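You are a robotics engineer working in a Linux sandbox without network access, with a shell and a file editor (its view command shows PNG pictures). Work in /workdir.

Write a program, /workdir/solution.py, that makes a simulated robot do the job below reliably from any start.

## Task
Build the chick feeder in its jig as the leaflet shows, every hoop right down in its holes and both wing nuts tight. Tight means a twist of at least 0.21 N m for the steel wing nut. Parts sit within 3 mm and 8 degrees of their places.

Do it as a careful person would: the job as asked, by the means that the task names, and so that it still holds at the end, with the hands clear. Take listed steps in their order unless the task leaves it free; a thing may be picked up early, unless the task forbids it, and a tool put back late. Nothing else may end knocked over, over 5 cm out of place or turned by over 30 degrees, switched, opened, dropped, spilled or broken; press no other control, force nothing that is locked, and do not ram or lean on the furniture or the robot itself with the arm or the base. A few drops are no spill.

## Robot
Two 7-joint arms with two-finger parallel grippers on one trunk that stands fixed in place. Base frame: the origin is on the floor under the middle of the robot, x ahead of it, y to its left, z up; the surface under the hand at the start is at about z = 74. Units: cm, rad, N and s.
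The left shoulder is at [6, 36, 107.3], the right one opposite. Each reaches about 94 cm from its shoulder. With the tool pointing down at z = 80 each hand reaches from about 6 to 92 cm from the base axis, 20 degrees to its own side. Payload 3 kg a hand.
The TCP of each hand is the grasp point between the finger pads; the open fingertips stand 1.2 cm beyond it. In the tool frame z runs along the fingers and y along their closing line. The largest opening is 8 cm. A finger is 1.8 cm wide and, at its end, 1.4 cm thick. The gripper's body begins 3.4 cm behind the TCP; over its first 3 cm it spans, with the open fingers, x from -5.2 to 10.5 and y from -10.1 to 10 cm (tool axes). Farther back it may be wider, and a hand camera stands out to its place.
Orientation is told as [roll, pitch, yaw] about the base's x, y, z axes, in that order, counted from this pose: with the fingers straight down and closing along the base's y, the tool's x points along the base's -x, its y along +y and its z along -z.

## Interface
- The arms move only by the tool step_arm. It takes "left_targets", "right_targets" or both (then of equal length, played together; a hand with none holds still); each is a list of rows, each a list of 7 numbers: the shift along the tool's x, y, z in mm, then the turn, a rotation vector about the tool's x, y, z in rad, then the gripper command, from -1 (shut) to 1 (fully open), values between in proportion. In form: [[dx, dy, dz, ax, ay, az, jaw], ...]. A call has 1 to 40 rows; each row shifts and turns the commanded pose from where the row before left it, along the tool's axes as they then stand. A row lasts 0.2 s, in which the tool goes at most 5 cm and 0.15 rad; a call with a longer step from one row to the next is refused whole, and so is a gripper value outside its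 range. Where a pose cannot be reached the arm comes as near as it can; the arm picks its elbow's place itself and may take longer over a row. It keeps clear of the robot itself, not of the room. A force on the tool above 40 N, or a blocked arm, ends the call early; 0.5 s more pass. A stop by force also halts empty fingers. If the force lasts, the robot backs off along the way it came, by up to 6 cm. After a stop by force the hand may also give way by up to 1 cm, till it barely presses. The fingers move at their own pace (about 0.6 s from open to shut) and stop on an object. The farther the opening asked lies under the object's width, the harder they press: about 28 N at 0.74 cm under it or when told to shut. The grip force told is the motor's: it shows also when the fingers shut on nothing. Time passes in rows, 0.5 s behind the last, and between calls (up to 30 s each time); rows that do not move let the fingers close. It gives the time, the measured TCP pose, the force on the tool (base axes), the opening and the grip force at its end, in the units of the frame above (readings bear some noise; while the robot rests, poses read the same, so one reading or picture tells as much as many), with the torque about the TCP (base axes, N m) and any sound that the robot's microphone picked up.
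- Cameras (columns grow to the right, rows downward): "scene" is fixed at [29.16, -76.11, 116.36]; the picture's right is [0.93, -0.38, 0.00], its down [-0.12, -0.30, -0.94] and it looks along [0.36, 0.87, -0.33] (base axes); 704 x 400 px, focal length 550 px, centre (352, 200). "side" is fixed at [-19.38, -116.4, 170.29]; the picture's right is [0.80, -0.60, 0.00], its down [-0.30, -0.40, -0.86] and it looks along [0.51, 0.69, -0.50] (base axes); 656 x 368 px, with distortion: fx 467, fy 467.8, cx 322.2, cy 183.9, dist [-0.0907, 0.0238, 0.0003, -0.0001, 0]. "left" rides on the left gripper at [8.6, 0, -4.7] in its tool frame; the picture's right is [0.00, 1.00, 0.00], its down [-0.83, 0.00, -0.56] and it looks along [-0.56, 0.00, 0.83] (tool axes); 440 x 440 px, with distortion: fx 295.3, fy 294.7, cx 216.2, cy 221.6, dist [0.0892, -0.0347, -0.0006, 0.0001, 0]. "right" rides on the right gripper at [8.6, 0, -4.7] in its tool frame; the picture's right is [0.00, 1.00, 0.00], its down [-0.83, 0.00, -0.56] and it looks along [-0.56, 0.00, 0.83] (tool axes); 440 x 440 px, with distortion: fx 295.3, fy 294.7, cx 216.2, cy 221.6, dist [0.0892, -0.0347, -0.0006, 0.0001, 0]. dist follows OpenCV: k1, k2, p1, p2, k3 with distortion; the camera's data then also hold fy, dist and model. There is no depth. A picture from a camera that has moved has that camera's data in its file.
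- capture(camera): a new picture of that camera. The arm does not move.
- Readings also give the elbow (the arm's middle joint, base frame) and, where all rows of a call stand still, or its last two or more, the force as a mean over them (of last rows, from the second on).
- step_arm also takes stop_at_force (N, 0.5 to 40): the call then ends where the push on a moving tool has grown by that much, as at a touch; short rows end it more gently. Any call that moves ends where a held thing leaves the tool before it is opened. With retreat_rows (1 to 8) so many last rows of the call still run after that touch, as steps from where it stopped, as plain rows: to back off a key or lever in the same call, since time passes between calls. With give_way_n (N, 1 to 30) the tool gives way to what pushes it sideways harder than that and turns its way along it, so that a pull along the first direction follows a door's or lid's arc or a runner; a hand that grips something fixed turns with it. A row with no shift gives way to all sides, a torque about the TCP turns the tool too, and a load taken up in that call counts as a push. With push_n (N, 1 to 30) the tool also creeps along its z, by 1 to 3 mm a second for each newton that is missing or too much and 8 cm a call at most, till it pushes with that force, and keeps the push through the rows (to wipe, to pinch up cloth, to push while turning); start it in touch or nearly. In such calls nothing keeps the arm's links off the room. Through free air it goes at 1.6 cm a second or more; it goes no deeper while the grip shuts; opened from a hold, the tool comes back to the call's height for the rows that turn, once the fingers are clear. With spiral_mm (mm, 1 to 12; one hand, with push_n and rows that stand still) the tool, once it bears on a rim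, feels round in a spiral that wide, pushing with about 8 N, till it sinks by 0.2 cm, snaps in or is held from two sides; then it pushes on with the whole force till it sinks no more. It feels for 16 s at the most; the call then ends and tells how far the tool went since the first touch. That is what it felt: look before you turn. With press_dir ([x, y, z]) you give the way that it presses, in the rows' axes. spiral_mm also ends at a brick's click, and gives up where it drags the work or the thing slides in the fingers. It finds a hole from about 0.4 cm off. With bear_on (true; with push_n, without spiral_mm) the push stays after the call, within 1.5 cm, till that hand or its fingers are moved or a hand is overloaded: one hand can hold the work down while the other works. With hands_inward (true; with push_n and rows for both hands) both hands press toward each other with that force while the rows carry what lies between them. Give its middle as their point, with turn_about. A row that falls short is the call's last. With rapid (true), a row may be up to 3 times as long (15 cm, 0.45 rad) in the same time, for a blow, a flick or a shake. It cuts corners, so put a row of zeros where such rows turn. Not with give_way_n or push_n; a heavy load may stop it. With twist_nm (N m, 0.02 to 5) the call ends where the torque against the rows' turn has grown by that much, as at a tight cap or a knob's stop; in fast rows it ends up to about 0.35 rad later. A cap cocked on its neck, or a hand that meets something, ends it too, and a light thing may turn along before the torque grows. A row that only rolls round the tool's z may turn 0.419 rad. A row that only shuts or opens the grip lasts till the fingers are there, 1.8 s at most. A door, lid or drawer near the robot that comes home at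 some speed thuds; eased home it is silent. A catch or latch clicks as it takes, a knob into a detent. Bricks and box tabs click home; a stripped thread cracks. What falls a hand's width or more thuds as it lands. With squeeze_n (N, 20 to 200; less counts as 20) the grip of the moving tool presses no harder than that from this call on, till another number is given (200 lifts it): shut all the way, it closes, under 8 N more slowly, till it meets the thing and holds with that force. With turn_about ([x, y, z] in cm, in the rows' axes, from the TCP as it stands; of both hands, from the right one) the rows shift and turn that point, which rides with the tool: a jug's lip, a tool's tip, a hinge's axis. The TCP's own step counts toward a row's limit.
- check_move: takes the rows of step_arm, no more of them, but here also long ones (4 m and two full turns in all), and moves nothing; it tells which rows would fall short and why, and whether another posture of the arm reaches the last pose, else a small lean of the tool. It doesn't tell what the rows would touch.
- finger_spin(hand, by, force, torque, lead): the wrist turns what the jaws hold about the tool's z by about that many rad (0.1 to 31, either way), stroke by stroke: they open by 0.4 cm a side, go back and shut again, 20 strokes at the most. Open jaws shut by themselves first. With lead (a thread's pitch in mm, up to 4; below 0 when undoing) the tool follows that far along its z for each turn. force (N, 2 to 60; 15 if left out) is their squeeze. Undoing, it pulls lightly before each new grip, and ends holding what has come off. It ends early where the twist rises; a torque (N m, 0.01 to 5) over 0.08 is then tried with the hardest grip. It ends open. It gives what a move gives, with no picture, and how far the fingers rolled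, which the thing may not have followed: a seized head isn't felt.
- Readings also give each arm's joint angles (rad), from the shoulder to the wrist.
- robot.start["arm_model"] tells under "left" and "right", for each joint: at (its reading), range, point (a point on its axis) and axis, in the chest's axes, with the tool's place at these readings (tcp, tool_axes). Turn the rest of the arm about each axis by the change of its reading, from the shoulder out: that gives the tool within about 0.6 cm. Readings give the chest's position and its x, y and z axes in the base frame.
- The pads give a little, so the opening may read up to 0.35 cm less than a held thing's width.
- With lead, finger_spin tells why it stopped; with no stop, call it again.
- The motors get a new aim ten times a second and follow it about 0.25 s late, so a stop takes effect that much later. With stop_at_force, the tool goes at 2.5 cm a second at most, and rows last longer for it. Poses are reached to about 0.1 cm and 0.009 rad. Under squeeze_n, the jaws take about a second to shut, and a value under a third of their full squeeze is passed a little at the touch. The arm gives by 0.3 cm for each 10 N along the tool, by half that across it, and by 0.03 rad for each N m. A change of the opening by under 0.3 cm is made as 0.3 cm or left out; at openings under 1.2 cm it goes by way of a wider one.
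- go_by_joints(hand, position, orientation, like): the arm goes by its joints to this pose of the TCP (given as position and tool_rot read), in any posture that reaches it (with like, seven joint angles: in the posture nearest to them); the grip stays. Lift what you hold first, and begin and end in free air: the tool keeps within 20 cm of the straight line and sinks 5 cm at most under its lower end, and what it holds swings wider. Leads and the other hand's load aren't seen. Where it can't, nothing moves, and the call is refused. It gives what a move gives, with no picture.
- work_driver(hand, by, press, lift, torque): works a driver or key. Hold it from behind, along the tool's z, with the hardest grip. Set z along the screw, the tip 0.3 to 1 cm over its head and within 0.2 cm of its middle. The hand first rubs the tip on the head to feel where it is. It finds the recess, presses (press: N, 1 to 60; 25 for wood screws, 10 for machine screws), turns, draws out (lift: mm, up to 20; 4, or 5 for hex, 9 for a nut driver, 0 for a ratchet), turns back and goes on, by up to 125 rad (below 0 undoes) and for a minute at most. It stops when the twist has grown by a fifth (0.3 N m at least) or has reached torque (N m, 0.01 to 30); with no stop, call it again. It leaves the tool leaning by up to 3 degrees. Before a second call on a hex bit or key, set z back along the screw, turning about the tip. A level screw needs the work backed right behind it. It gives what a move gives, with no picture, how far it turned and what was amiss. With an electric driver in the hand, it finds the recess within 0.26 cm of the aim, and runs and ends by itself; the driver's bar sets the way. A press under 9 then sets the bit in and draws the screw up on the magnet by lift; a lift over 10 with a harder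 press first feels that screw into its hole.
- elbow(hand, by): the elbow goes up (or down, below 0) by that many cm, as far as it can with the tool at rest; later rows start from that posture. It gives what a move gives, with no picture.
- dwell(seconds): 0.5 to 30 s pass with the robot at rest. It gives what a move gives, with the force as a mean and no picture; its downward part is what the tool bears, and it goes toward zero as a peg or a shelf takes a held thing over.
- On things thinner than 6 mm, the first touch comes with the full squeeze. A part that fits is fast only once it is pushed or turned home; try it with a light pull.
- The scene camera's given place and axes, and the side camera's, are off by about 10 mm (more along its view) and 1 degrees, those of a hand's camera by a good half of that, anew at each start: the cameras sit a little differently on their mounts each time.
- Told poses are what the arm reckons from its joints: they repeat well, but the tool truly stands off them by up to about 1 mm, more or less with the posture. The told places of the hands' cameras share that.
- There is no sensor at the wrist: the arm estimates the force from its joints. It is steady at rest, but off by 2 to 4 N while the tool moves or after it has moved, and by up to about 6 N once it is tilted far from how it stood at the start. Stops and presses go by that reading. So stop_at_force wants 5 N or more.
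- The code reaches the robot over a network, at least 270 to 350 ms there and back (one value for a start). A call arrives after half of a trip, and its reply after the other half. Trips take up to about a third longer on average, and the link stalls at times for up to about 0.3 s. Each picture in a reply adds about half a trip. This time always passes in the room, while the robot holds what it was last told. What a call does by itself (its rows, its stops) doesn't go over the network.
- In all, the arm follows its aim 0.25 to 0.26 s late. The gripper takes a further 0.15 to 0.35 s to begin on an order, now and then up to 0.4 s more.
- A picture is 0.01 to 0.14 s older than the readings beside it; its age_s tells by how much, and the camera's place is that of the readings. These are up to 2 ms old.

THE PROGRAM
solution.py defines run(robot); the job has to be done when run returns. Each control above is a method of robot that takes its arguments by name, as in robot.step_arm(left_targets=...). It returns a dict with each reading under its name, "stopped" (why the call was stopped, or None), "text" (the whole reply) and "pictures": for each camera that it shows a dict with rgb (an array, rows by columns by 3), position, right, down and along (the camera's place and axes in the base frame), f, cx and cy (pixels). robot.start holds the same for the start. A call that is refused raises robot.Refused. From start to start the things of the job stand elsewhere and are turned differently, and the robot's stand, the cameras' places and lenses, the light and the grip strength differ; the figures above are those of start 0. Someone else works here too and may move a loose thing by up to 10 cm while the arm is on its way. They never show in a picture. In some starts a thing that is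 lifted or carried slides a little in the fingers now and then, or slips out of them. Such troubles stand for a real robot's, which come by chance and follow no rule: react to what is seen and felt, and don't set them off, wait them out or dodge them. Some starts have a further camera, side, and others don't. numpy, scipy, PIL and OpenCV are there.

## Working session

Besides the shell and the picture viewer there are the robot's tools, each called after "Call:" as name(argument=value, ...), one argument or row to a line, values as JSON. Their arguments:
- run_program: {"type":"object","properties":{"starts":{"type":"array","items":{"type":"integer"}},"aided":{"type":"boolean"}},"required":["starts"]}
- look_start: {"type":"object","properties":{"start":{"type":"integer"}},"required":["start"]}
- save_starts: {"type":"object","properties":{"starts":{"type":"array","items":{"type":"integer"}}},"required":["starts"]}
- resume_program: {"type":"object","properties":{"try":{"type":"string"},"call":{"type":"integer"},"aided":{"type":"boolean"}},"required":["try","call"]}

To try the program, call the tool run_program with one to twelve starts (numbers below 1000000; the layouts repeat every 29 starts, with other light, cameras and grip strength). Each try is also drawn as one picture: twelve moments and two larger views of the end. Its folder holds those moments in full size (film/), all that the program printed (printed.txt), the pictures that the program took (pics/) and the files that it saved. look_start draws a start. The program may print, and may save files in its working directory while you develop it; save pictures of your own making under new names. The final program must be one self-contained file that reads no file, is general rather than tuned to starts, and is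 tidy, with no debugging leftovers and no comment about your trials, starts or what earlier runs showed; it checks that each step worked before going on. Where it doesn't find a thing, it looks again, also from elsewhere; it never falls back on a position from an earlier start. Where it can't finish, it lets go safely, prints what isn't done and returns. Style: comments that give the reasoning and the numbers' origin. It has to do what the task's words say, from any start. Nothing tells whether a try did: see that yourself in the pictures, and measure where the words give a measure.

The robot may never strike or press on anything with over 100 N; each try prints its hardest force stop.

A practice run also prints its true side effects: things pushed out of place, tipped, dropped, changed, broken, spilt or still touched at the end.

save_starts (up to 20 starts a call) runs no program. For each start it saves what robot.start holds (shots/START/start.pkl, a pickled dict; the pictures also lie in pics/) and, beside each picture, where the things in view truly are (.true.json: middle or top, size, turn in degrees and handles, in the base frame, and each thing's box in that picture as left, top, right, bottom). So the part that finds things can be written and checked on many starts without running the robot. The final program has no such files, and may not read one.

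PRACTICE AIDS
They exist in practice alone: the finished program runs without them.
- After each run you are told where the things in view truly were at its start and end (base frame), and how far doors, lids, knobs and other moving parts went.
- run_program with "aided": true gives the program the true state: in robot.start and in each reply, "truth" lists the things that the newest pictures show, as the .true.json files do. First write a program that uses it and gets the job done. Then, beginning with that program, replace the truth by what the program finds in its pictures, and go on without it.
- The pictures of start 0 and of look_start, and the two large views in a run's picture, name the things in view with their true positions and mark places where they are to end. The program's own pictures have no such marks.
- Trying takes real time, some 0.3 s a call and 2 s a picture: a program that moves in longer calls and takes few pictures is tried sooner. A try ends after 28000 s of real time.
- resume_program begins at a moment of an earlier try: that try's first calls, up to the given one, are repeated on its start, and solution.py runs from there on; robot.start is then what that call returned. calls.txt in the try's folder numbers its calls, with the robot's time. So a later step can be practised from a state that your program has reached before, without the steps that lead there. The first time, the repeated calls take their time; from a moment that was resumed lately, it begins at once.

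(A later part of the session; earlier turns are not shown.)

```bash
cd /workdir; wc -l src/*.py; cat src/90_run.py; cat dev/e20.py; cat dev/e23.py
```

```text
   121 src/10_base.py
   131 src/20_view.py
   144 src/25_edges.py
   158 src/30_hand.py
   144 src/35_parts.py
   129 src/40_trough.py
   132 src/50_bench.py
   228 src/55_search.py
   160 src/57_lost.py
   512 src/60_handle.py
   267 src/70_nuts.py
   165 src/75_recover.py
   117 src/90_run.py
  2408 total

# ------------------------------------------------------------------- the job

def prepare(bench):
    """Calibrates both cameras and finds every part."""
    trough = None
    for hand in bench.hands:
        hand.move(Pose(at_height(hand.aim.p, max(hand.aim.p[2], BENCH + 26)), hand.aim.R))
    for hand in (bench.right, bench.left):
        other = bench.other(hand)
        other.follow(other.swing(bench.parking(other)))
        calibrate(hand, trough or find_trough(hand))
        trough = hand.trough
    bench.height = (bench.left.trough.p[2] + bench.right.trough.p[2]) / 2 - RIM
    bench.trough = bench.add("trough", TROUGH, trough)
    bench.trough.seat = Pose([0, 0, 0])
    survey(bench, ["leaflet", "rack", "block", "bar", "bracket", "bracket", "nut", "nut"])


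def build_in(bench, kind, seats):
    """Puts a thing of some kind into one of some equally good seats."""
    # Hoops go from left to right on the bench as on the trough, so each arm works on its own side.
    things, handling = loose(bench, kind)[:1 if kind == "hoop" else None], HANDLING[kind]
    choice = plan_seating(bench, things, seats)
    if choice is None and (kind == "bar" and draw_out(bench, things[0]) or make_room(bench, things[0])):
        choice = plan_seating(bench, things, seats)
    if choice is None:
        raise Mishap(things[0], "is out of the hands' reach")
    hand, thing, hold, seat = choice
    pick(bench, hand, thing, hold, handling)
    insert(bench, hand, seat, handling)
    above = hand.aim

    def look():
        if norm(hand.aim.p - above.p) > 1:
            bench.travel(hand, above)
        return look_at_work(bench, hand, watch_from(bench, hand, thing, seat) if handling.watched else None)

    if not make_sure(bench, hand, thing, look):
        thing.seat = None
        raise Mishap(thing, "is not in its place")


def hoop_leans(bench):
    """Pairs of a hoop and how far its top stands from its place, along the trough."""
    leans = []
    for hand in bench.hands:
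        views = close_looks(bench, hand, bench.trough, hand.trough([5.6 * hand.sign, 0, 2]), 2, 19)
        for view in views:
            follow_trough(bench, hand, view, bench.blockers([bench.trough]))
        for hoop in bench.things:
            if hoop.name == "hoop" and hoop.seat is not None and hoop.seat.p[0] * hand.sign > 0:
                pose, _ = as_built(bench, hand, hoop, views)
                leans.append((hoop, hand.trough.inv()(pose.p)[0] - hoop.seat.p[0]))
    return leans


def tip_hoop(bench, hoop, lean):
    """Lays the fingertips on a leaning hoop and draws it just past upright, where the holes' other wall holds it.

    Shutting the jaws on it would jog the trough and fell the others.
    """
    # Its top stands 6.5 mm off when it has fallen over, and at most 1 mm on the far side once it is upright.
    start = 0.65 * np.sign(lean)
    touch = hoop.seat.p + [start - 0.3 * np.sign(hoop.seat.p[0]), 0, 0.15 + FINGERTIP]
    cloud = bench.cloud([hoop])
    hand, tool = min(((hand, hand.trough @ Pose(touch, down(yaw))) for hand in bench.hands for yaw in (0, 180)),
                     key=lambda way: effort(bench, *way, 0, cloud[cloud[:, 2] > hoop.top + 0.5]) + norm(way[0].aim.p - way[1].p) / 20)
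    hand.jaw = 0.0
    drag(bench, hand, tool, hand.trough.R[:, 0] * (-0.22 * np.sign(lean) - start), 0.16)


def set_hoops_right(bench):
    """The work on the nuts jogs the trough, and the hoops fall over as far as their holes let them: 7.7 degrees."""
    for _ in range(6):
        crooked = [(hoop, lean) for hoop, lean in hoop_leans(bench) if abs(lean) > 0.45]
        if not crooked:
            return
        for hoop, lean in crooked:
            tip_hoop(bench, hoop, lean)
    print("some hoops still lean in their holes")


def lay_bar(bench):
    """Lays the bar in the forks as they now stand.  It bars the way to the hoops, so they are seen to first."""
    set_hoops_right(bench)
    one, other = (t.seat([UPRIGHT, 0, SLOT_BOTTOM + PIN_RADIUS]) for t in bench.things if t.name == "bracket")
    build_in(bench, "bar", either_way(flat((one + other) / 2, bearing(one - other))))


def stand_clear(bench):
    """Puts down whatever a hand still holds, and takes both hands away from the work."""
    for hand in bench.hands:
        try:
            if hand.held:
                put_aside(bench, hand)
            bench.park(hand)
        except (Trouble, Mishap, bench.robot.Refused) as trouble:
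            print(f"the {hand.side} hand stays where it is: {trouble}")


def run(robot):
    bench = Bench(robot)
    steps = [("finding the parts", prepare, ()), ("standing the wing nuts up", stand_nuts_up, ())]
    for kind in ("partition", "hoop", "bracket"):
        steps += [(f"{kind} {i + 1}", build_in, (kind, seats)) for i, seats in enumerate(SEATS[kind])]
    steps += [(f"{hand.side} wing nut", screw_on, (hand, seats)) for hand, seats in zip(bench.hands, SEATS["nut"])]
    steps += [("spinner bar", lay_bar, ())]
    try:
        while steps:
            _, step, arguments = steps[0]
            persist(bench, lambda: step(bench, *arguments))
            del steps[0]
        print("the chick feeder is built")
    except (Trouble, robot.Refused) as trouble:
        print(f"{trouble}.  Not done: {', '.join(name for name, _, _ in steps)}")
    stand_clear(bench)
# the real job, from the start or from a restored state
BB=[None]; DEPTH=[0]; SKIP=[0,99]
_persist=persist
def dev_persist(B,step):
    BB[0]=B
    if DEPTH[0]==0:
        SKIP[0]-=1
        if SKIP[0]>=0: return
        SKIP[1]-=1
        if SKIP[1]<0: raise Trouble('enough')
    DEPTH[0]+=1
    try: return _persist(B,step)
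    finally: DEPTH[0]-=1
_find_again=find_again
def dev_find_again(B,t):
    mark(B,'mishap:%d'%(B.things.index(t) if t in B.things else -1)); print('  at',np.round(t.pose.p,1),'t',NOW[0]); return _find_again(B,t)
def main(robot):
    global persist,Bench,find_again
    persist=dev_persist; find_again=dev_find_again
    if robot.start['time_s']>1:
        S=min(STATES,key=lambda S:abs(S['t']-robot.start['time_s'])); B=restore(robot,S); Bench=lambda r:B
        n=sum(t.seat is not None for t in B.things)-1
        SKIP[0]=(2+n if n or all(t.part is NUT for t in B.things if t.name=='nut') else 1); SKIP[1]=S['n']
        if S['label'].startswith('mishap:'):
            try: _find_again(B,B.things[int(S['label'][7:])])
            except Trouble as e: print(e); return
    job(robot)
    B=BB[0]
    B.left.look(); print([t['tilt'] for t in truths(B.left,'hoop')], NOW[0])
# the real job with drops thrown in; a failed step is skipped
import sys
PLAN={('nut','set_down'):2,('partition','insert'):1,('bracket','insert'):2,('nut','insert'):2,('bar','insert'):1}
RNG=[None]; DEPTH=[0]; BB=[None]; OUT=[]
_travel=Bench.travel
def dev_travel(B,h,goal,polite=True,within=0.0):
    t=h.held; who=sys._getframe(1).f_code.co_name
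    if t is None or PLAN.get((t.name,who),0)<1 or sys._getframe(2).f_code.co_name not in('stand_up','build_in','screw_on'): return _travel(B,h,goal,polite,within)
    PLAN[t.name,who]-=1; rng=RNG[0]=RNG[0] or np.random.default_rng(int(abs(B.left.mount[0]*1e7)))
    if who=='set_down':
        goal=Pose(B.trough.pose([h.sign*rng.uniform(0,19),rng.uniform(-3,3),rng.uniform(4,9)]),h.aim.R)
        if h.slack(goal)<1: goal=Pose(goal.p,down())
    B.make_way(h,goal); path=B.route(h,goal); path+=path[-1:]*4
    k=len(path)-3 if who=='set_down' or (t.name=='nut' and rng.random()<.7) else int(rng.integers(len(path)//3,len(path)-3))
    if k>36: h.follow(path[:k-10]); path=path[k-10:]; k=10
    rows=h.rows(path[:k+4],h.aim)
    for r in rows[k:]: r[6]=(h.opening+1.0)/4-1
    h.read(h.robot.step_arm(**{h.side+'_targets':rows})); h.aim=h.pose; h.jaw=h.opening; h.held=None; t.pose=h.pose@h.hold
    note('DROP %s %s'%(t.name,np.round(B.trough.pose.inv()(t.middle),1))); OUT.append(t.name[:3])
    raise Mishap(t,'was let fall')
Bench.travel=dev_travel
_persist=persist
def dev_persist(B,step):
    BB[0]=B; DEPTH[0]+=1
    try: return _persist(B,step)
    except Trouble as e:
        note('FAILED %s'%e); OUT.append('FAILED(%s @%d)'%(e,NOW[0]))
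        for h in B.hands:
            if h.held: put_aside(B,h)
        if sum('FAILED' in o for o in OUT)>3: raise
    finally: DEPTH[0]-=1
_find_again=find_again
def dev_find_again(B,t):
    mark(B,'mishap:%d'%(B.things.index(t) if t in B.things else -1)); return _find_again(B,t)
def main(robot):
    global persist,find_again,print
    persist=dev_persist; find_again=dev_find_again; p=print; print=lambda *a:note('P '+' '.join(map(str,a)))
    try: job(robot)
    finally: p(' '.join(OUT))
```

```bash
cd /workdir; cat src/75_recover.py; cat src/70_nuts.py
```

```text
# ------------------------------------------------------------ after a mishap

def nut_places(bench, near):
    """Pairs (part, pose) for a lost nut, the likeliest first: on the bench near a place, on the feeder, anywhere."""
    def spots(views, area, count):
        return ((NUT_SPOT, pose) for pose in itertools.islice(iter(lambda: recognise(bench, views, "nut", area), None), count))

    yield from spots(*look_around(bench, near, 18), 2)
    nut = Thing("nut", NUT, None)
    for place in sorted(bench.trough.pose([[x, 0, FLOOR + 0.7] for x in (-STUD, -8, 0, 8, STUD)]), key=lambda p: norm(p - near)):
        if norm((place - near)[:2]) < 30:
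            views = close_looks(bench, nearest_hand(bench, place), nut, place, 3, 19)
            merit, pose = comb(bench, nut, views, place, (7, 4.5, 1.2))
            if merit > 0.6:
                yield NUT, pose
    for views in surveys(bench):
        yield from spots(views, WORK_AREA, 3)


def find_nut(bench, near):
    """Adds a lost nut to the bench again.  False if it is not to be found."""
    found, wrong = False, []
    for part, pose in nut_places(bench, near):
        nut = bench.add("nut", part, pose)
        found = study_nut(bench, nut) is not None
        if found:
            break
        wrong.append(nut)                # it stays for now, so that the search passes over it
    bench.things = [t for t in bench.things if t not in wrong]
    return found


def resting_on(part, R):
    """A part with some axes that rests on the level z = 0, with its middle over the origin."""
    return Pose(-R @ part.centre - ((part.cloud - part.centre) @ R[2]).min() * Z, R)


def all_round(points, closing):
    """Grips on some points of a part, from all sides, with the jaws closing along one of its axes."""
    axes = Rotation.align_vectors([closing], [Y])[0].as_matrix()
    turns = [axes @ turn(Y, angle) @ turn(Z, flip) for angle in range(0, 360, 10) for flip in (0, 180)]
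    return [(0, Pose(point - R @ PAD, R).inv()) for point in points for R in turns]


# How a fallen thing may be taken, and the ways in which it can rest, in the order of the regrips that they still need.
FALLEN = {
    "bracket": ([Handling(all_round([[UPRIGHT, y, z] for y in (-1.3, 1.3) for z in (3, 5.5, 8, 9.8)], X)
                          + all_round([[x, y, 0.1] for x in (-1.5, 0.9) for y in (-1.2, 1.2)], Z), 2.6, (0.04, 0.45)),
                 Handling(all_round([[UPRIGHT, 0, z] for z in (3, 5.5, 8, 9.8)] + [[-1.5, 0, 0.1], [0.9, 0, 0.1]], Y), 6.0, (3.6, 4.3))],
                [[np.eye(3)], [turn(X, 90), turn(X, -90)], [turn(Y, -90)]]),
    "bar": ([Handling([grip for closing, up in ((Y, Z), (Z, Y))
                       for grip in all_round([x * X + k * 0.3 * up for x in (-6, -2, 2, 6) for k in (-1, 1)], closing)], 3.4, (1.3, 2.5))],
            [[turn(X, roll) for roll in range(0, 360, 90)]])}


def regrips_needed(bench, thing):
    """Its rank among the ways to rest; one more than the last if it leans, or if a bar is not on the bench."""
    ranks = FALLEN[thing.name][1]
    raised = thing.name == "bar" and thing.middle[2] > bench.height + BAR_HALF + 0.4
    return next((rank for rank, rests in enumerate(ranks)
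                 if not raised and any(R[2] @ thing.pose.R[2] > np.cos(np.radians(8)) for R in rests)), len(ranks))


def plan_regrip(bench, thing):
    """The easiest (choice, handling) that brings a fallen thing to a better rest, or else to a freer spot; or None."""
    handlings, ranks = FALLEN[thing.name]
    targets = []
    for rank, rests in enumerate(ranks[:regrips_needed(bench, thing) + 1]):
        for rest in (resting_on(thing.part, R) for R in rests):
            spots = free_spots(bench, thing, rest, HANDLING[thing.name], bench.hands, otherwise=4)
            targets += [(cost + 10 * rank, spot @ rest) for cost, spot in spots[:40]]
    choices = [(plan(bench, [thing], handling, sorted(targets, key=lambda target: target[0])), handling) for handling in handlings]
    return min((choice for choice in choices if choice[0]), key=lambda choice: choice[0][0], default=None)


def regrip(bench, thing):
    found = plan_regrip(bench, thing)
    if found is None:
        raise Trouble(f"no hand can get at the fallen {thing.name}")
    (_, hand, _, hold, target), handling = found
    note(f"regrip {hand.side} {found[0][0]:.1f} rank {regrips_needed(bench, thing)} open {handling.opening} at {np.round(hold.inv()(PAD), 1)} z {np.round((thing.pose @ hold.inv()).R[:, 2], 2)} -> {np.round((target @ hold.inv()).R[:, 2], 2)} {np.round(target.p)} {np.round(target.R[2], 1)}")
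    pick(bench, hand, thing, hold, handling)
    set_down(bench, hand, target, handling.opening)


def find_fallen(bench, thing):
    """Finds a thing that may lie anyhow near where it was last, and notes its pose.  False if it does not."""
    near, likely = thing.middle, [thing.pose] + [bench.trough.pose @ seats[0] for seats in SEATS.get(thing.name, ())]
    thing.pose, best, tried = None, (0.48, None), []
    views, area = look_around(bench, near, 25)
    guesses = [pose for _, pose in seek(bench, thing, views, near, 28, likely)]
    if thing.name in LOOKS:
        guesses.insert(0, recognise(bench, views, thing.name, area))
    for guess in filter(None, guesses):
        middle = guess(thing.part.centre)
        if best[0] < 0.7 and len(tried) < 4 and all(norm(middle - other) > 4 for other in tried):
            thing.pose = guess
            tried.append(middle)
            close = close_looks(bench, nearest_hand(bench, middle), thing, middle, 3, 19 if thing.name in ("partition", "hoop") else 24)
            best = max([best] + seek(bench, thing, close, middle, 8, [guess] + likely)[:1], key=lambda fit: fit[0])
    # Of the poses that look the same, the one that is nearest to upright.
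    same = {"partition": [Pose([0, 0, -PARTITION_HEIGHT], turn(X, 180))],
            "bar": [Pose([0, 0, 0], turn(X, roll)) for roll in (90, 180, 270)]}.get(thing.name, [])
    thing.pose = best[1] and max([best[1]] + [best[1] @ other for other in same], key=lambda pose: pose.R[2, 2])
    note(f"fallen {thing.name} {best[0]:.2f} {thing.pose and (np.round(thing.middle, 1), np.round(thing.pose.R[2], 2))} {[(t['centre'], t['yaw'], t['tilt']) for h in bench.hands for t in truths(h, thing.name) if thing.pose and norm(t['centre'] - thing.middle) < 4][:1]}")
    return thing.pose is not None


def find_again(bench, thing):
    """Forgets where a thing was and looks for it, near there and else everywhere; if it has fallen over, sets it up."""
    if thing.holder or thing.name in STOCK:
        holder, count = thing.holder or thing, sum(t.name == thing.name for t in bench.things)
        bench.things = [t for t in bench.things if holder not in (t, t.holder)]
        views, area = look_around(bench, holder.pose.p, 14)
        if not identify(bench, views, holder.name, area) and survey(bench, [holder.name]):
            raise Trouble(f"the {holder.name} is not to be found")
        if sum(t.name == thing.name for t in bench.things) >= count:
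            return
        thing = bench.add(thing.name, thing.part, thing.pose)
    if thing.name == "nut":
        bench.things.remove(thing)
        found = find_nut(bench, thing.middle)
    else:
        for _ in range(6):
            found = find_fallen(bench, thing)
            if not found or thing.name not in FALLEN or not regrips_needed(bench, thing):
                break
            try:
                regrip(bench, thing)
            except Mishap as mishap:
                print(f"{mishap}: looking again")
        if not found:
            bench.things.remove(thing)
            found = thing.name in LOOKS and not survey(bench, [thing.name])
    if not found:
        raise Trouble(f"the {thing.name} is not to be found")


def loose(bench, kind, but=()):
    """The things of a kind that are not built in yet, from left to right.  If none is known, one is looked for."""
    for _ in range(2):
        things = [t for t in bench.things if t.name == kind and t.seat is None and t not in but]
        if things:
            return sorted(things, key=lambda t: -t.pose.p[1])
        holders = [t for t in bench.things if t.name in STOCK and STOCK[t.name][0] == kind]
        if holders:
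            find_again(bench, holders[0])
        else:
            survey(bench, [next((holder for holder in STOCK if STOCK[holder][0] == kind), kind)])
    raise Trouble(f"there is no {kind} left to be seen")


def persist(bench, step, tries=8):
    """Does a step; after a mishap it finds the thing anew and starts the step over."""
    for _ in range(tries):
        mark(bench, "step")
        try:
            return step()
        except Mishap as mishap:
            print(f"{mishap}: looking again")
            note(f"MISHAP {mishap}")
            find_again(bench, mishap.thing)
    raise Trouble(f"a step went wrong {tries} times")


# ------------------------------------------------------------- the wing nuts

BETWEEN_TIPS = WING_LEVEL * Z


def resting(R):
    """A nut with some axes that rests on the level z = 0, with the middle of its wing tips over the origin."""
    points = (NUT.outline.points - BETWEEN_TIPS) @ R.T
    return Pose(-R @ BETWEEN_TIPS - points[:, 2].min() * Z, R)


# It stands, lies with its wings level, lies rolled onto either wing, or lies on both wings with its base up.
STANDING, LYING, *ASKEW = [resting(turn(X, tilt) @ turn(Z, spin)) for tilt, spin in ((0, 0), (90, 0), (90, 19), (90, -19), (117, 0))]
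# To stand it up, a hand takes it by its wing tips and pitches over by more than 55 degrees; from within
# 36 degrees of upright it falls onto its base.  Pairs of pitches for taking and for letting go:
# A rolled nut has one tip on the bench, which only the whole lower edge of a pad catches.
TURN_UP = {"level": [(-8, 56), (0, 60), (6, 64)], "rolled": [(0, 58), (0, 62)], "base up": [(-25, 60)]}
# A nut may lie so near the jig that the fingers only fit if they take it with part of their width.
ANY_WAY = list(itertools.product(range(0, 360, 15), (-24, -17, -9, 0, 8, 16, 26, 38), (0, -0.4, 0.4, -0.65, 0.65)))


def off_the_bench(rest, ways):
    """How to take a resting nut in some ways (yaw, pitch, aside): midway between the points that the pads will meet."""
    points, upright, found = rest(NUT.outline.points), rest.R[2, 2] > 0.7, []
    for yaw, pitch, aside in ways:
        along = points @ heading(yaw + 90)
        ends = [np.average(points, axis=0, weights=np.exp(k * along / 0.08)) for k in (-1, 1)]
        askew = abs((ends[1] - ends[0]) @ heading(yaw))
        middle = (ends[0] + ends[1]) / 2 + aside * heading(yaw)
        height = pad_height(pitch) + 0.3 * upright
        found.append(grip_at(at_height(middle, height), yaw, pitch, 2 * askew + 10 * aside ** 2, rest))
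    return Handling(found, 4.2, (1.0 if ways is ANY_WAY else 2.5, 3.3), grounded=not upright)


def fit_nut(bench, nut, views, level):
    """The best (merit, pose) for a nut that stands or lies on a level, near where it is thought to be."""
    others, blockers, fits = bench.standing([nut]), bench.blockers([nut]), []
    # The sides of an upright nut mirror the wood; only what faces up looks like steel.
    tops = [piece[piece[:, 2] > low] for piece, low in zip(NUT_PIECES, (0.9, 1.6, 1.6))]
    for rest in [STANDING, LYING] + ASKEW:
        pieces, yaws = (tops, range(0, 180, 15)) if rest is STANDING else (NUT_PIECES, range(0, 360, 15))
        for share, guess in match_shape(views, pieces, "steel", [flat(level * Z, yaw) @ rest for yaw in yaws], nut.middle, 3.0, others)[:2]:
            place = lambda v: sliding(guess)(v).nudged([0, 0, 0, 0, 0, np.radians(v[3])]).shifted(v[4] * Z)
            spin = 6 if abs(rest.R[2, 2]) < 0.1 else 0.01
            pose, edges = fit_outline(views, NUT.outline, place, np.array([0.1, 0.1, 6, spin, 0.05]), (5, 3, 2, 1.5),
                                      lambda pose: NUT.solids(pose) + blockers)
            fits.append((edges + 0.2 * share, pose))
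    note(f"study {[round(float(f[0]), 2) for f in fits]}")
    return max(fits, key=lambda fit: fit[0])


def study_nut(bench, nut):
    """Finds out from close by where a nut is.  Returns how it rests, or None if it is not there."""
    hand, middle = nearest_hand(bench, nut.middle), nut.middle
    level, merit = hand.trough.p[2] - RIM, 0
    if (np.abs(bench.trough.pose.inv()(middle)) > np.abs(TROUGH.cloud).max(0))[:2].any():
        middle = at_height(middle, bench.height + 0.7)
        views = close_looks(bench, hand, nut, middle)
        merit, pose = fit_nut(bench, nut, views, level) if views else (0, None)
    if merit < 0.78:                     # nuts reach 0.9 and more, other things 0.7 at the most
        # It may have fallen onto the feeder, against something or onto its wing tips.
        nut.part = NUT
        merit, pose = comb(bench, nut, close_looks(bench, hand, nut, middle, 3), middle, (2.5, 2.5, 0.8))
        if merit < 0.7:
            return None
        level = max(level, pose(NUT.outline.points)[:, 2].min())
    note(f"  {hand.side} {np.round(pose(Z), 1)} {np.round(pose.R[2], 2)} level {level - bench.height:.2f} {[(t['centre'], t['tilt']) for t in truths(hand, 'nut') if norm(t['centre'] - pose.p) < 3]}")
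    rest = resting(turn(Z, -pose.yaw) @ pose.R)
    nut.part, nut.pose = NUT, flat(at_height(pose(BETWEEN_TIPS), level), pose.yaw) @ rest
    return rest


def raised(release, handling):
    """A pose for letting go over the level z = 0, raised as far as the hand needs to clear that."""
    low, high, needed = hand_boxes(handling.opening)
    corners = (release @ handling.grips[0][1].inv())(box_corners(low, high))
    return release.shifted(max((needed - corners[..., 2].min(1)).max(), 0) * Z)


def stand_up(bench, nut, hand):
    """Moves and turns a nut until it stands upright where a hand can take it.  Returns False if it is hemmed in."""
    to_stud = STANDING, HANDLING["nut"], [hand]
    to_turn = LYING, off_the_bench(LYING, [(90, -25, 0)]), bench.hands
    for _ in range(8):
        rest, choices = study_nut(bench, nut), []
        if rest is None:
            raise Mishap(nut, "is not where it seemed to be")
        upright = rest.R[2, 2] > 0.7
        if upright and ease(bench, nut.pose, HANDLING["nut"], [hand], beside_feeder(bench, nut)) < 2.5:
            return True
        if not upright:
            spots = free_spots(bench, nut, *to_stud, otherwise=6)
            for take, leave in TURN_UP["base up" if rest.R[2, 2] < -0.2 else "rolled" if abs(rest.R[2, 0]) > 0.12 else "level"]:
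                handling = off_the_bench(rest, [(90, take, 0)])
                release = raised(resting(turn(X, take - leave) @ rest.R), handling)
                targets = [(cost + (leave - 56) / 3, spot @ release) for cost, spot in spots]
                choices.append((plan(bench, [nut], handling, targets), handling))
        choices = [choice for choice in choices if choice[0] and choice[0][0] < 15]
        if not choices:
            # It is only moved for now, to where there is room for the next step.
            handling = off_the_bench(rest, ANY_WAY)
            targets = [(cost, spot @ rest) for cost, spot in free_spots(bench, nut, *(to_stud if upright else to_turn))]
            choices = [(plan(bench, [nut], handling, targets), handling)]
            if choices[0][0] is None:
                if make_room(bench, nut):
                    continue
                return False
        (_, mover, _, hold, target), handling = min(choices, key=lambda choice: choice[0][0])
        note(f"plan nut move {mover.side} {len(handling.grips)} to {np.round(target.p)} {target.yaw:.0f} pitch {angle_between((nut.pose @ hold.inv()).R, down(mover.split(nut.pose @ hold.inv())[0])):.0f} yaw {mover.split(nut.pose @ hold.inv())[0]:.0f} -> {mover.split(target @ hold.inv())[0]:.0f}")
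        pick(bench, mover, nut, hold, handling)
        set_down(bench, mover, target, handling.opening)
    return False


def stand_nuts_up(bench):
    """Done before all else, as the hoops would bar the way to a nut that lies beside the jig."""
    done = []

    def stand_next_up(hand):
        nut = loose(bench, "nut", done)[0]
        stand_up(bench, nut, hand)
        done.append(nut)

    for hand in bench.hands:
        persist(bench, lambda: stand_next_up(hand))


class Spanner:
    """A hand at a stud.  It leans away from the bracket, which lets it swing 45 degrees to either side."""

    SWING, OPENING = 45, 3.9
    TIGHT = 0.21                         # N m, as asked
    TRAVEL, TURNS = 0.58, 6              # from the thread's start down to the bracket; M6 has a pitch of 1 mm

    def __init__(self, bench, hand, nut):
        self.bench, self.hand, self.nut = bench, hand, nut
        self.start = nut.seat.p          # where the nut met the thread
        self.swing, self.turned, self.sunk = 0.0, 0.0, 0.0

    @property
    def yaw(self):
        return self.hand.trough.yaw + (180 if self.start[0] > 0 else 0)

    def tool(self, swing, rise=0.0):
        # The pads span the wing tips and the top of the body; 2.5 mm inward, their lowest corner clears the jig.
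        R = down(self.yaw + swing, NUT_PITCH)
        pad = self.hand.trough(self.start) + (1.5 - 0.75 * self.sunk + rise) * Z + 0.25 * heading(self.yaw + swing)
        return Pose(pad - R @ PAD, R)

    def turn_to(self, swing, step=8.0, **options):
        swings = np.linspace(self.swing, swing, int(np.ceil(abs(swing - self.swing) / step)) + 1)[1:]
        stopped = self.hand.follow([self.tool(s) for s in swings], **options)
        self.swing = wrap(self.hand.split(self.hand.pose)[0] - self.yaw) if stopped else swing
        return stopped

    def look(self):
        """A picture from above the nut."""
        bench, hand, lifted = self.bench, self.hand, self.tool(self.swing, 2.5)
        hand.jaw = self.OPENING
        if norm(hand.aim.p - lifted.p) < 3:
            hand.follow(hand.line(lifted, 1.0) + hand.swing(self.tool(0, 5), lifted))
        else:
            bench.travel(hand, self.tool(0, 5))
        self.swing = 0.0
        return look_at_work(bench, hand, None)[0]

    def wings(self):
        """The swing at which the pads are parallel to the nut's wings."""
        bench, hand, nut, view = self.bench, self.hand, self.nut, self.look()
        blockers = bench.blockers([nut])
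        boxes, fits = (lambda pose: NUT.solids(pose) + blockers), []
        guesses = [hand.trough @ flat(self.start - self.sunk * Z, yaw) for yaw in range(0, 180, 10)]
        for guess in sorted(guesses, key=lambda pose: -support([view], NUT.outline.placed(pose), boxes(pose), 3)[0])[:4]:
            fits.append(fit_outline([view], NUT.outline, lambda v: sliding(guess)(v).shifted(v[3] * Z),
                                    np.array([0.08, 0.08, 5, 0.08]), (5, 3, 2, 1.5), boxes))
        pose, share = max(fits, key=lambda fit: fit[1])
        note(f"wings {[round(f[1], 2) for f in fits]} {np.round(hand.trough.inv()(pose.p) - self.start, 2)} {pose.yaw:.0f} {[(t['centre'], t['yaw'], t['tilt']) for t in truths(hand, 'nut') if norm(t['centre'] - nut.pose.p) < 3]}")
        return wrap(pose.yaw - self.yaw - 40, 180) + 40

    def shut(self):
        """False if the jaws have missed the nut: its body is 1.4 cm across, the stud 0.6."""
        self.hand.grip(0)
        missed = self.hand.opening < 1.0
        if missed:
            note(f"missed {self.hand.opening}")
            self.hand.grip(self.OPENING)
        return not missed

    def come_down(self, swing):
        self.hand.follow(self.hand.swing(self.tool(swing, 2.5)))
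        self.hand.settle(self.tool(swing))
        self.swing = swing

    def spin_down(self, turns):
        """Quarter turns, on the wing tips and on the body by turns, until the nut has made so many in all."""
        misses = 0
        for _ in range(4 * self.TURNS):
            # The nut runs a degree or two ahead in each stroke, and 15 degrees off its tips slip from the pads:
            # so the hand looks at it again after each turn.  It was put on with its wings at 90 degrees.
            wings = self.wings()
            self.turned += wrap(90 - self.turned - wings, 180)
            self.come_down(min(wrap(wings - 5, 90) + 5, self.SWING))
            for stroke in range(4):
                if stroke:
                    self.turn_to(self.SWING - 1)
                start, left = self.swing, 360 * turns - self.turned
                misses = 0 if self.shut() else misses + 1
                if misses:
                    break
                self.sunk = self.TRAVEL * min((self.turned + 90) / (360 * self.TURNS), 1)
                stiff = left < 5 or self.turn_to(max(-self.SWING, start - left), twist_nm=0.45)
                note(f"stroke {self.turned:.0f} {start:.0f}->{self.swing:.0f} w {self.hand.opening} M {self.hand.moment[2]:.2f} F {self.hand.force}")
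                self.hand.grip(self.OPENING)
                self.turned += start - self.swing
                if stiff or self.turned > 360 * turns - 5:
                    return
            if misses == 3:
                self.look()
                self.nut.seat = None
                raise Mishap(self.nut, "is not on its stud")

    def tighten(self):
        """Short strokes, in which the pads' edges drive the wings, until the nut has more than once withstood the twist asked."""
        hand, excess = self.hand, 0.0
        for _ in range(50):
            # The edges meet the wings 33 degrees past parallel; 15 degrees on, a fast nut has pried the jaws open.
            self.come_down(float(np.clip(self.wings() - 20, 28 - self.SWING, self.SWING)))
            if not self.shut():
                continue
            note(f"tighten {self.swing:.0f} w {hand.opening}")
            self.turn_to(self.swing - 28, 3, twist_nm=0.9)
            loaded = hand.moment[2]
            note(f"    loaded {self.swing:.0f} w {hand.opening} F {hand.force}")
            hand.grip(self.OPENING)
            # The told moment is off by up to 0.2 N m after a move, but the same before and after letting go.
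            # What noise is left, 0.1 N m, is outweighed by adding up how far the strokes went past the mark.
            excess += max(loaded - hand.moment[2] - self.TIGHT, 0)
            note(f"    twist {loaded - hand.moment[2]:.2f}")
            if excess > 0.8:
                self.sunk = self.TRAVEL
                self.nut.seat = flat(self.start - self.TRAVEL * Z, self.wings() + self.yaw - hand.trough.yaw)
                return
        raise Trouble("the nut does not get tight")


def screw_on(bench, hand, seats):
    """Puts a nut on the stud on a hand's side and tightens it."""
    handling = HANDLING["nut"]
    nut = min(loose(bench, "nut"), key=lambda nut: (nut.pose.R[2, 2] < 0.7, ease(bench, nut.pose, handling, [hand], bench.cloud())))
    choice = stand_up(bench, nut, hand) and plan_seating(bench, [nut], seats, [hand])
    if not choice:
        raise Mishap(nut, "is out of the hand's reach")
    pick(bench, hand, nut, choice[2], handling)
    insert(bench, hand, choice[3], handling)
    mark(bench, "screw")
    spanner = Spanner(bench, hand, nut)
    spanner.spin_down(spanner.TURNS - 0.5)
    mark(bench, "tighten")
    # The strokes jog the trough, and the bracket creeps round its stud: it is set square while it still turns freely.
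    bracket = min((t for t in bench.things if t.name == "bracket"), key=lambda t: norm(t.pose.p - nut.pose.p))
    make_sure(bench, hand, bracket, lambda: [spanner.look()])
    spanner.spin_down(spanner.TURNS)
    spanner.tighten()
    pose, _ = as_built(bench, hand, bracket, [spanner.look()])
    bracket.seat = flat(bracket.seat.p, pose.yaw - hand.trough.yaw)
```

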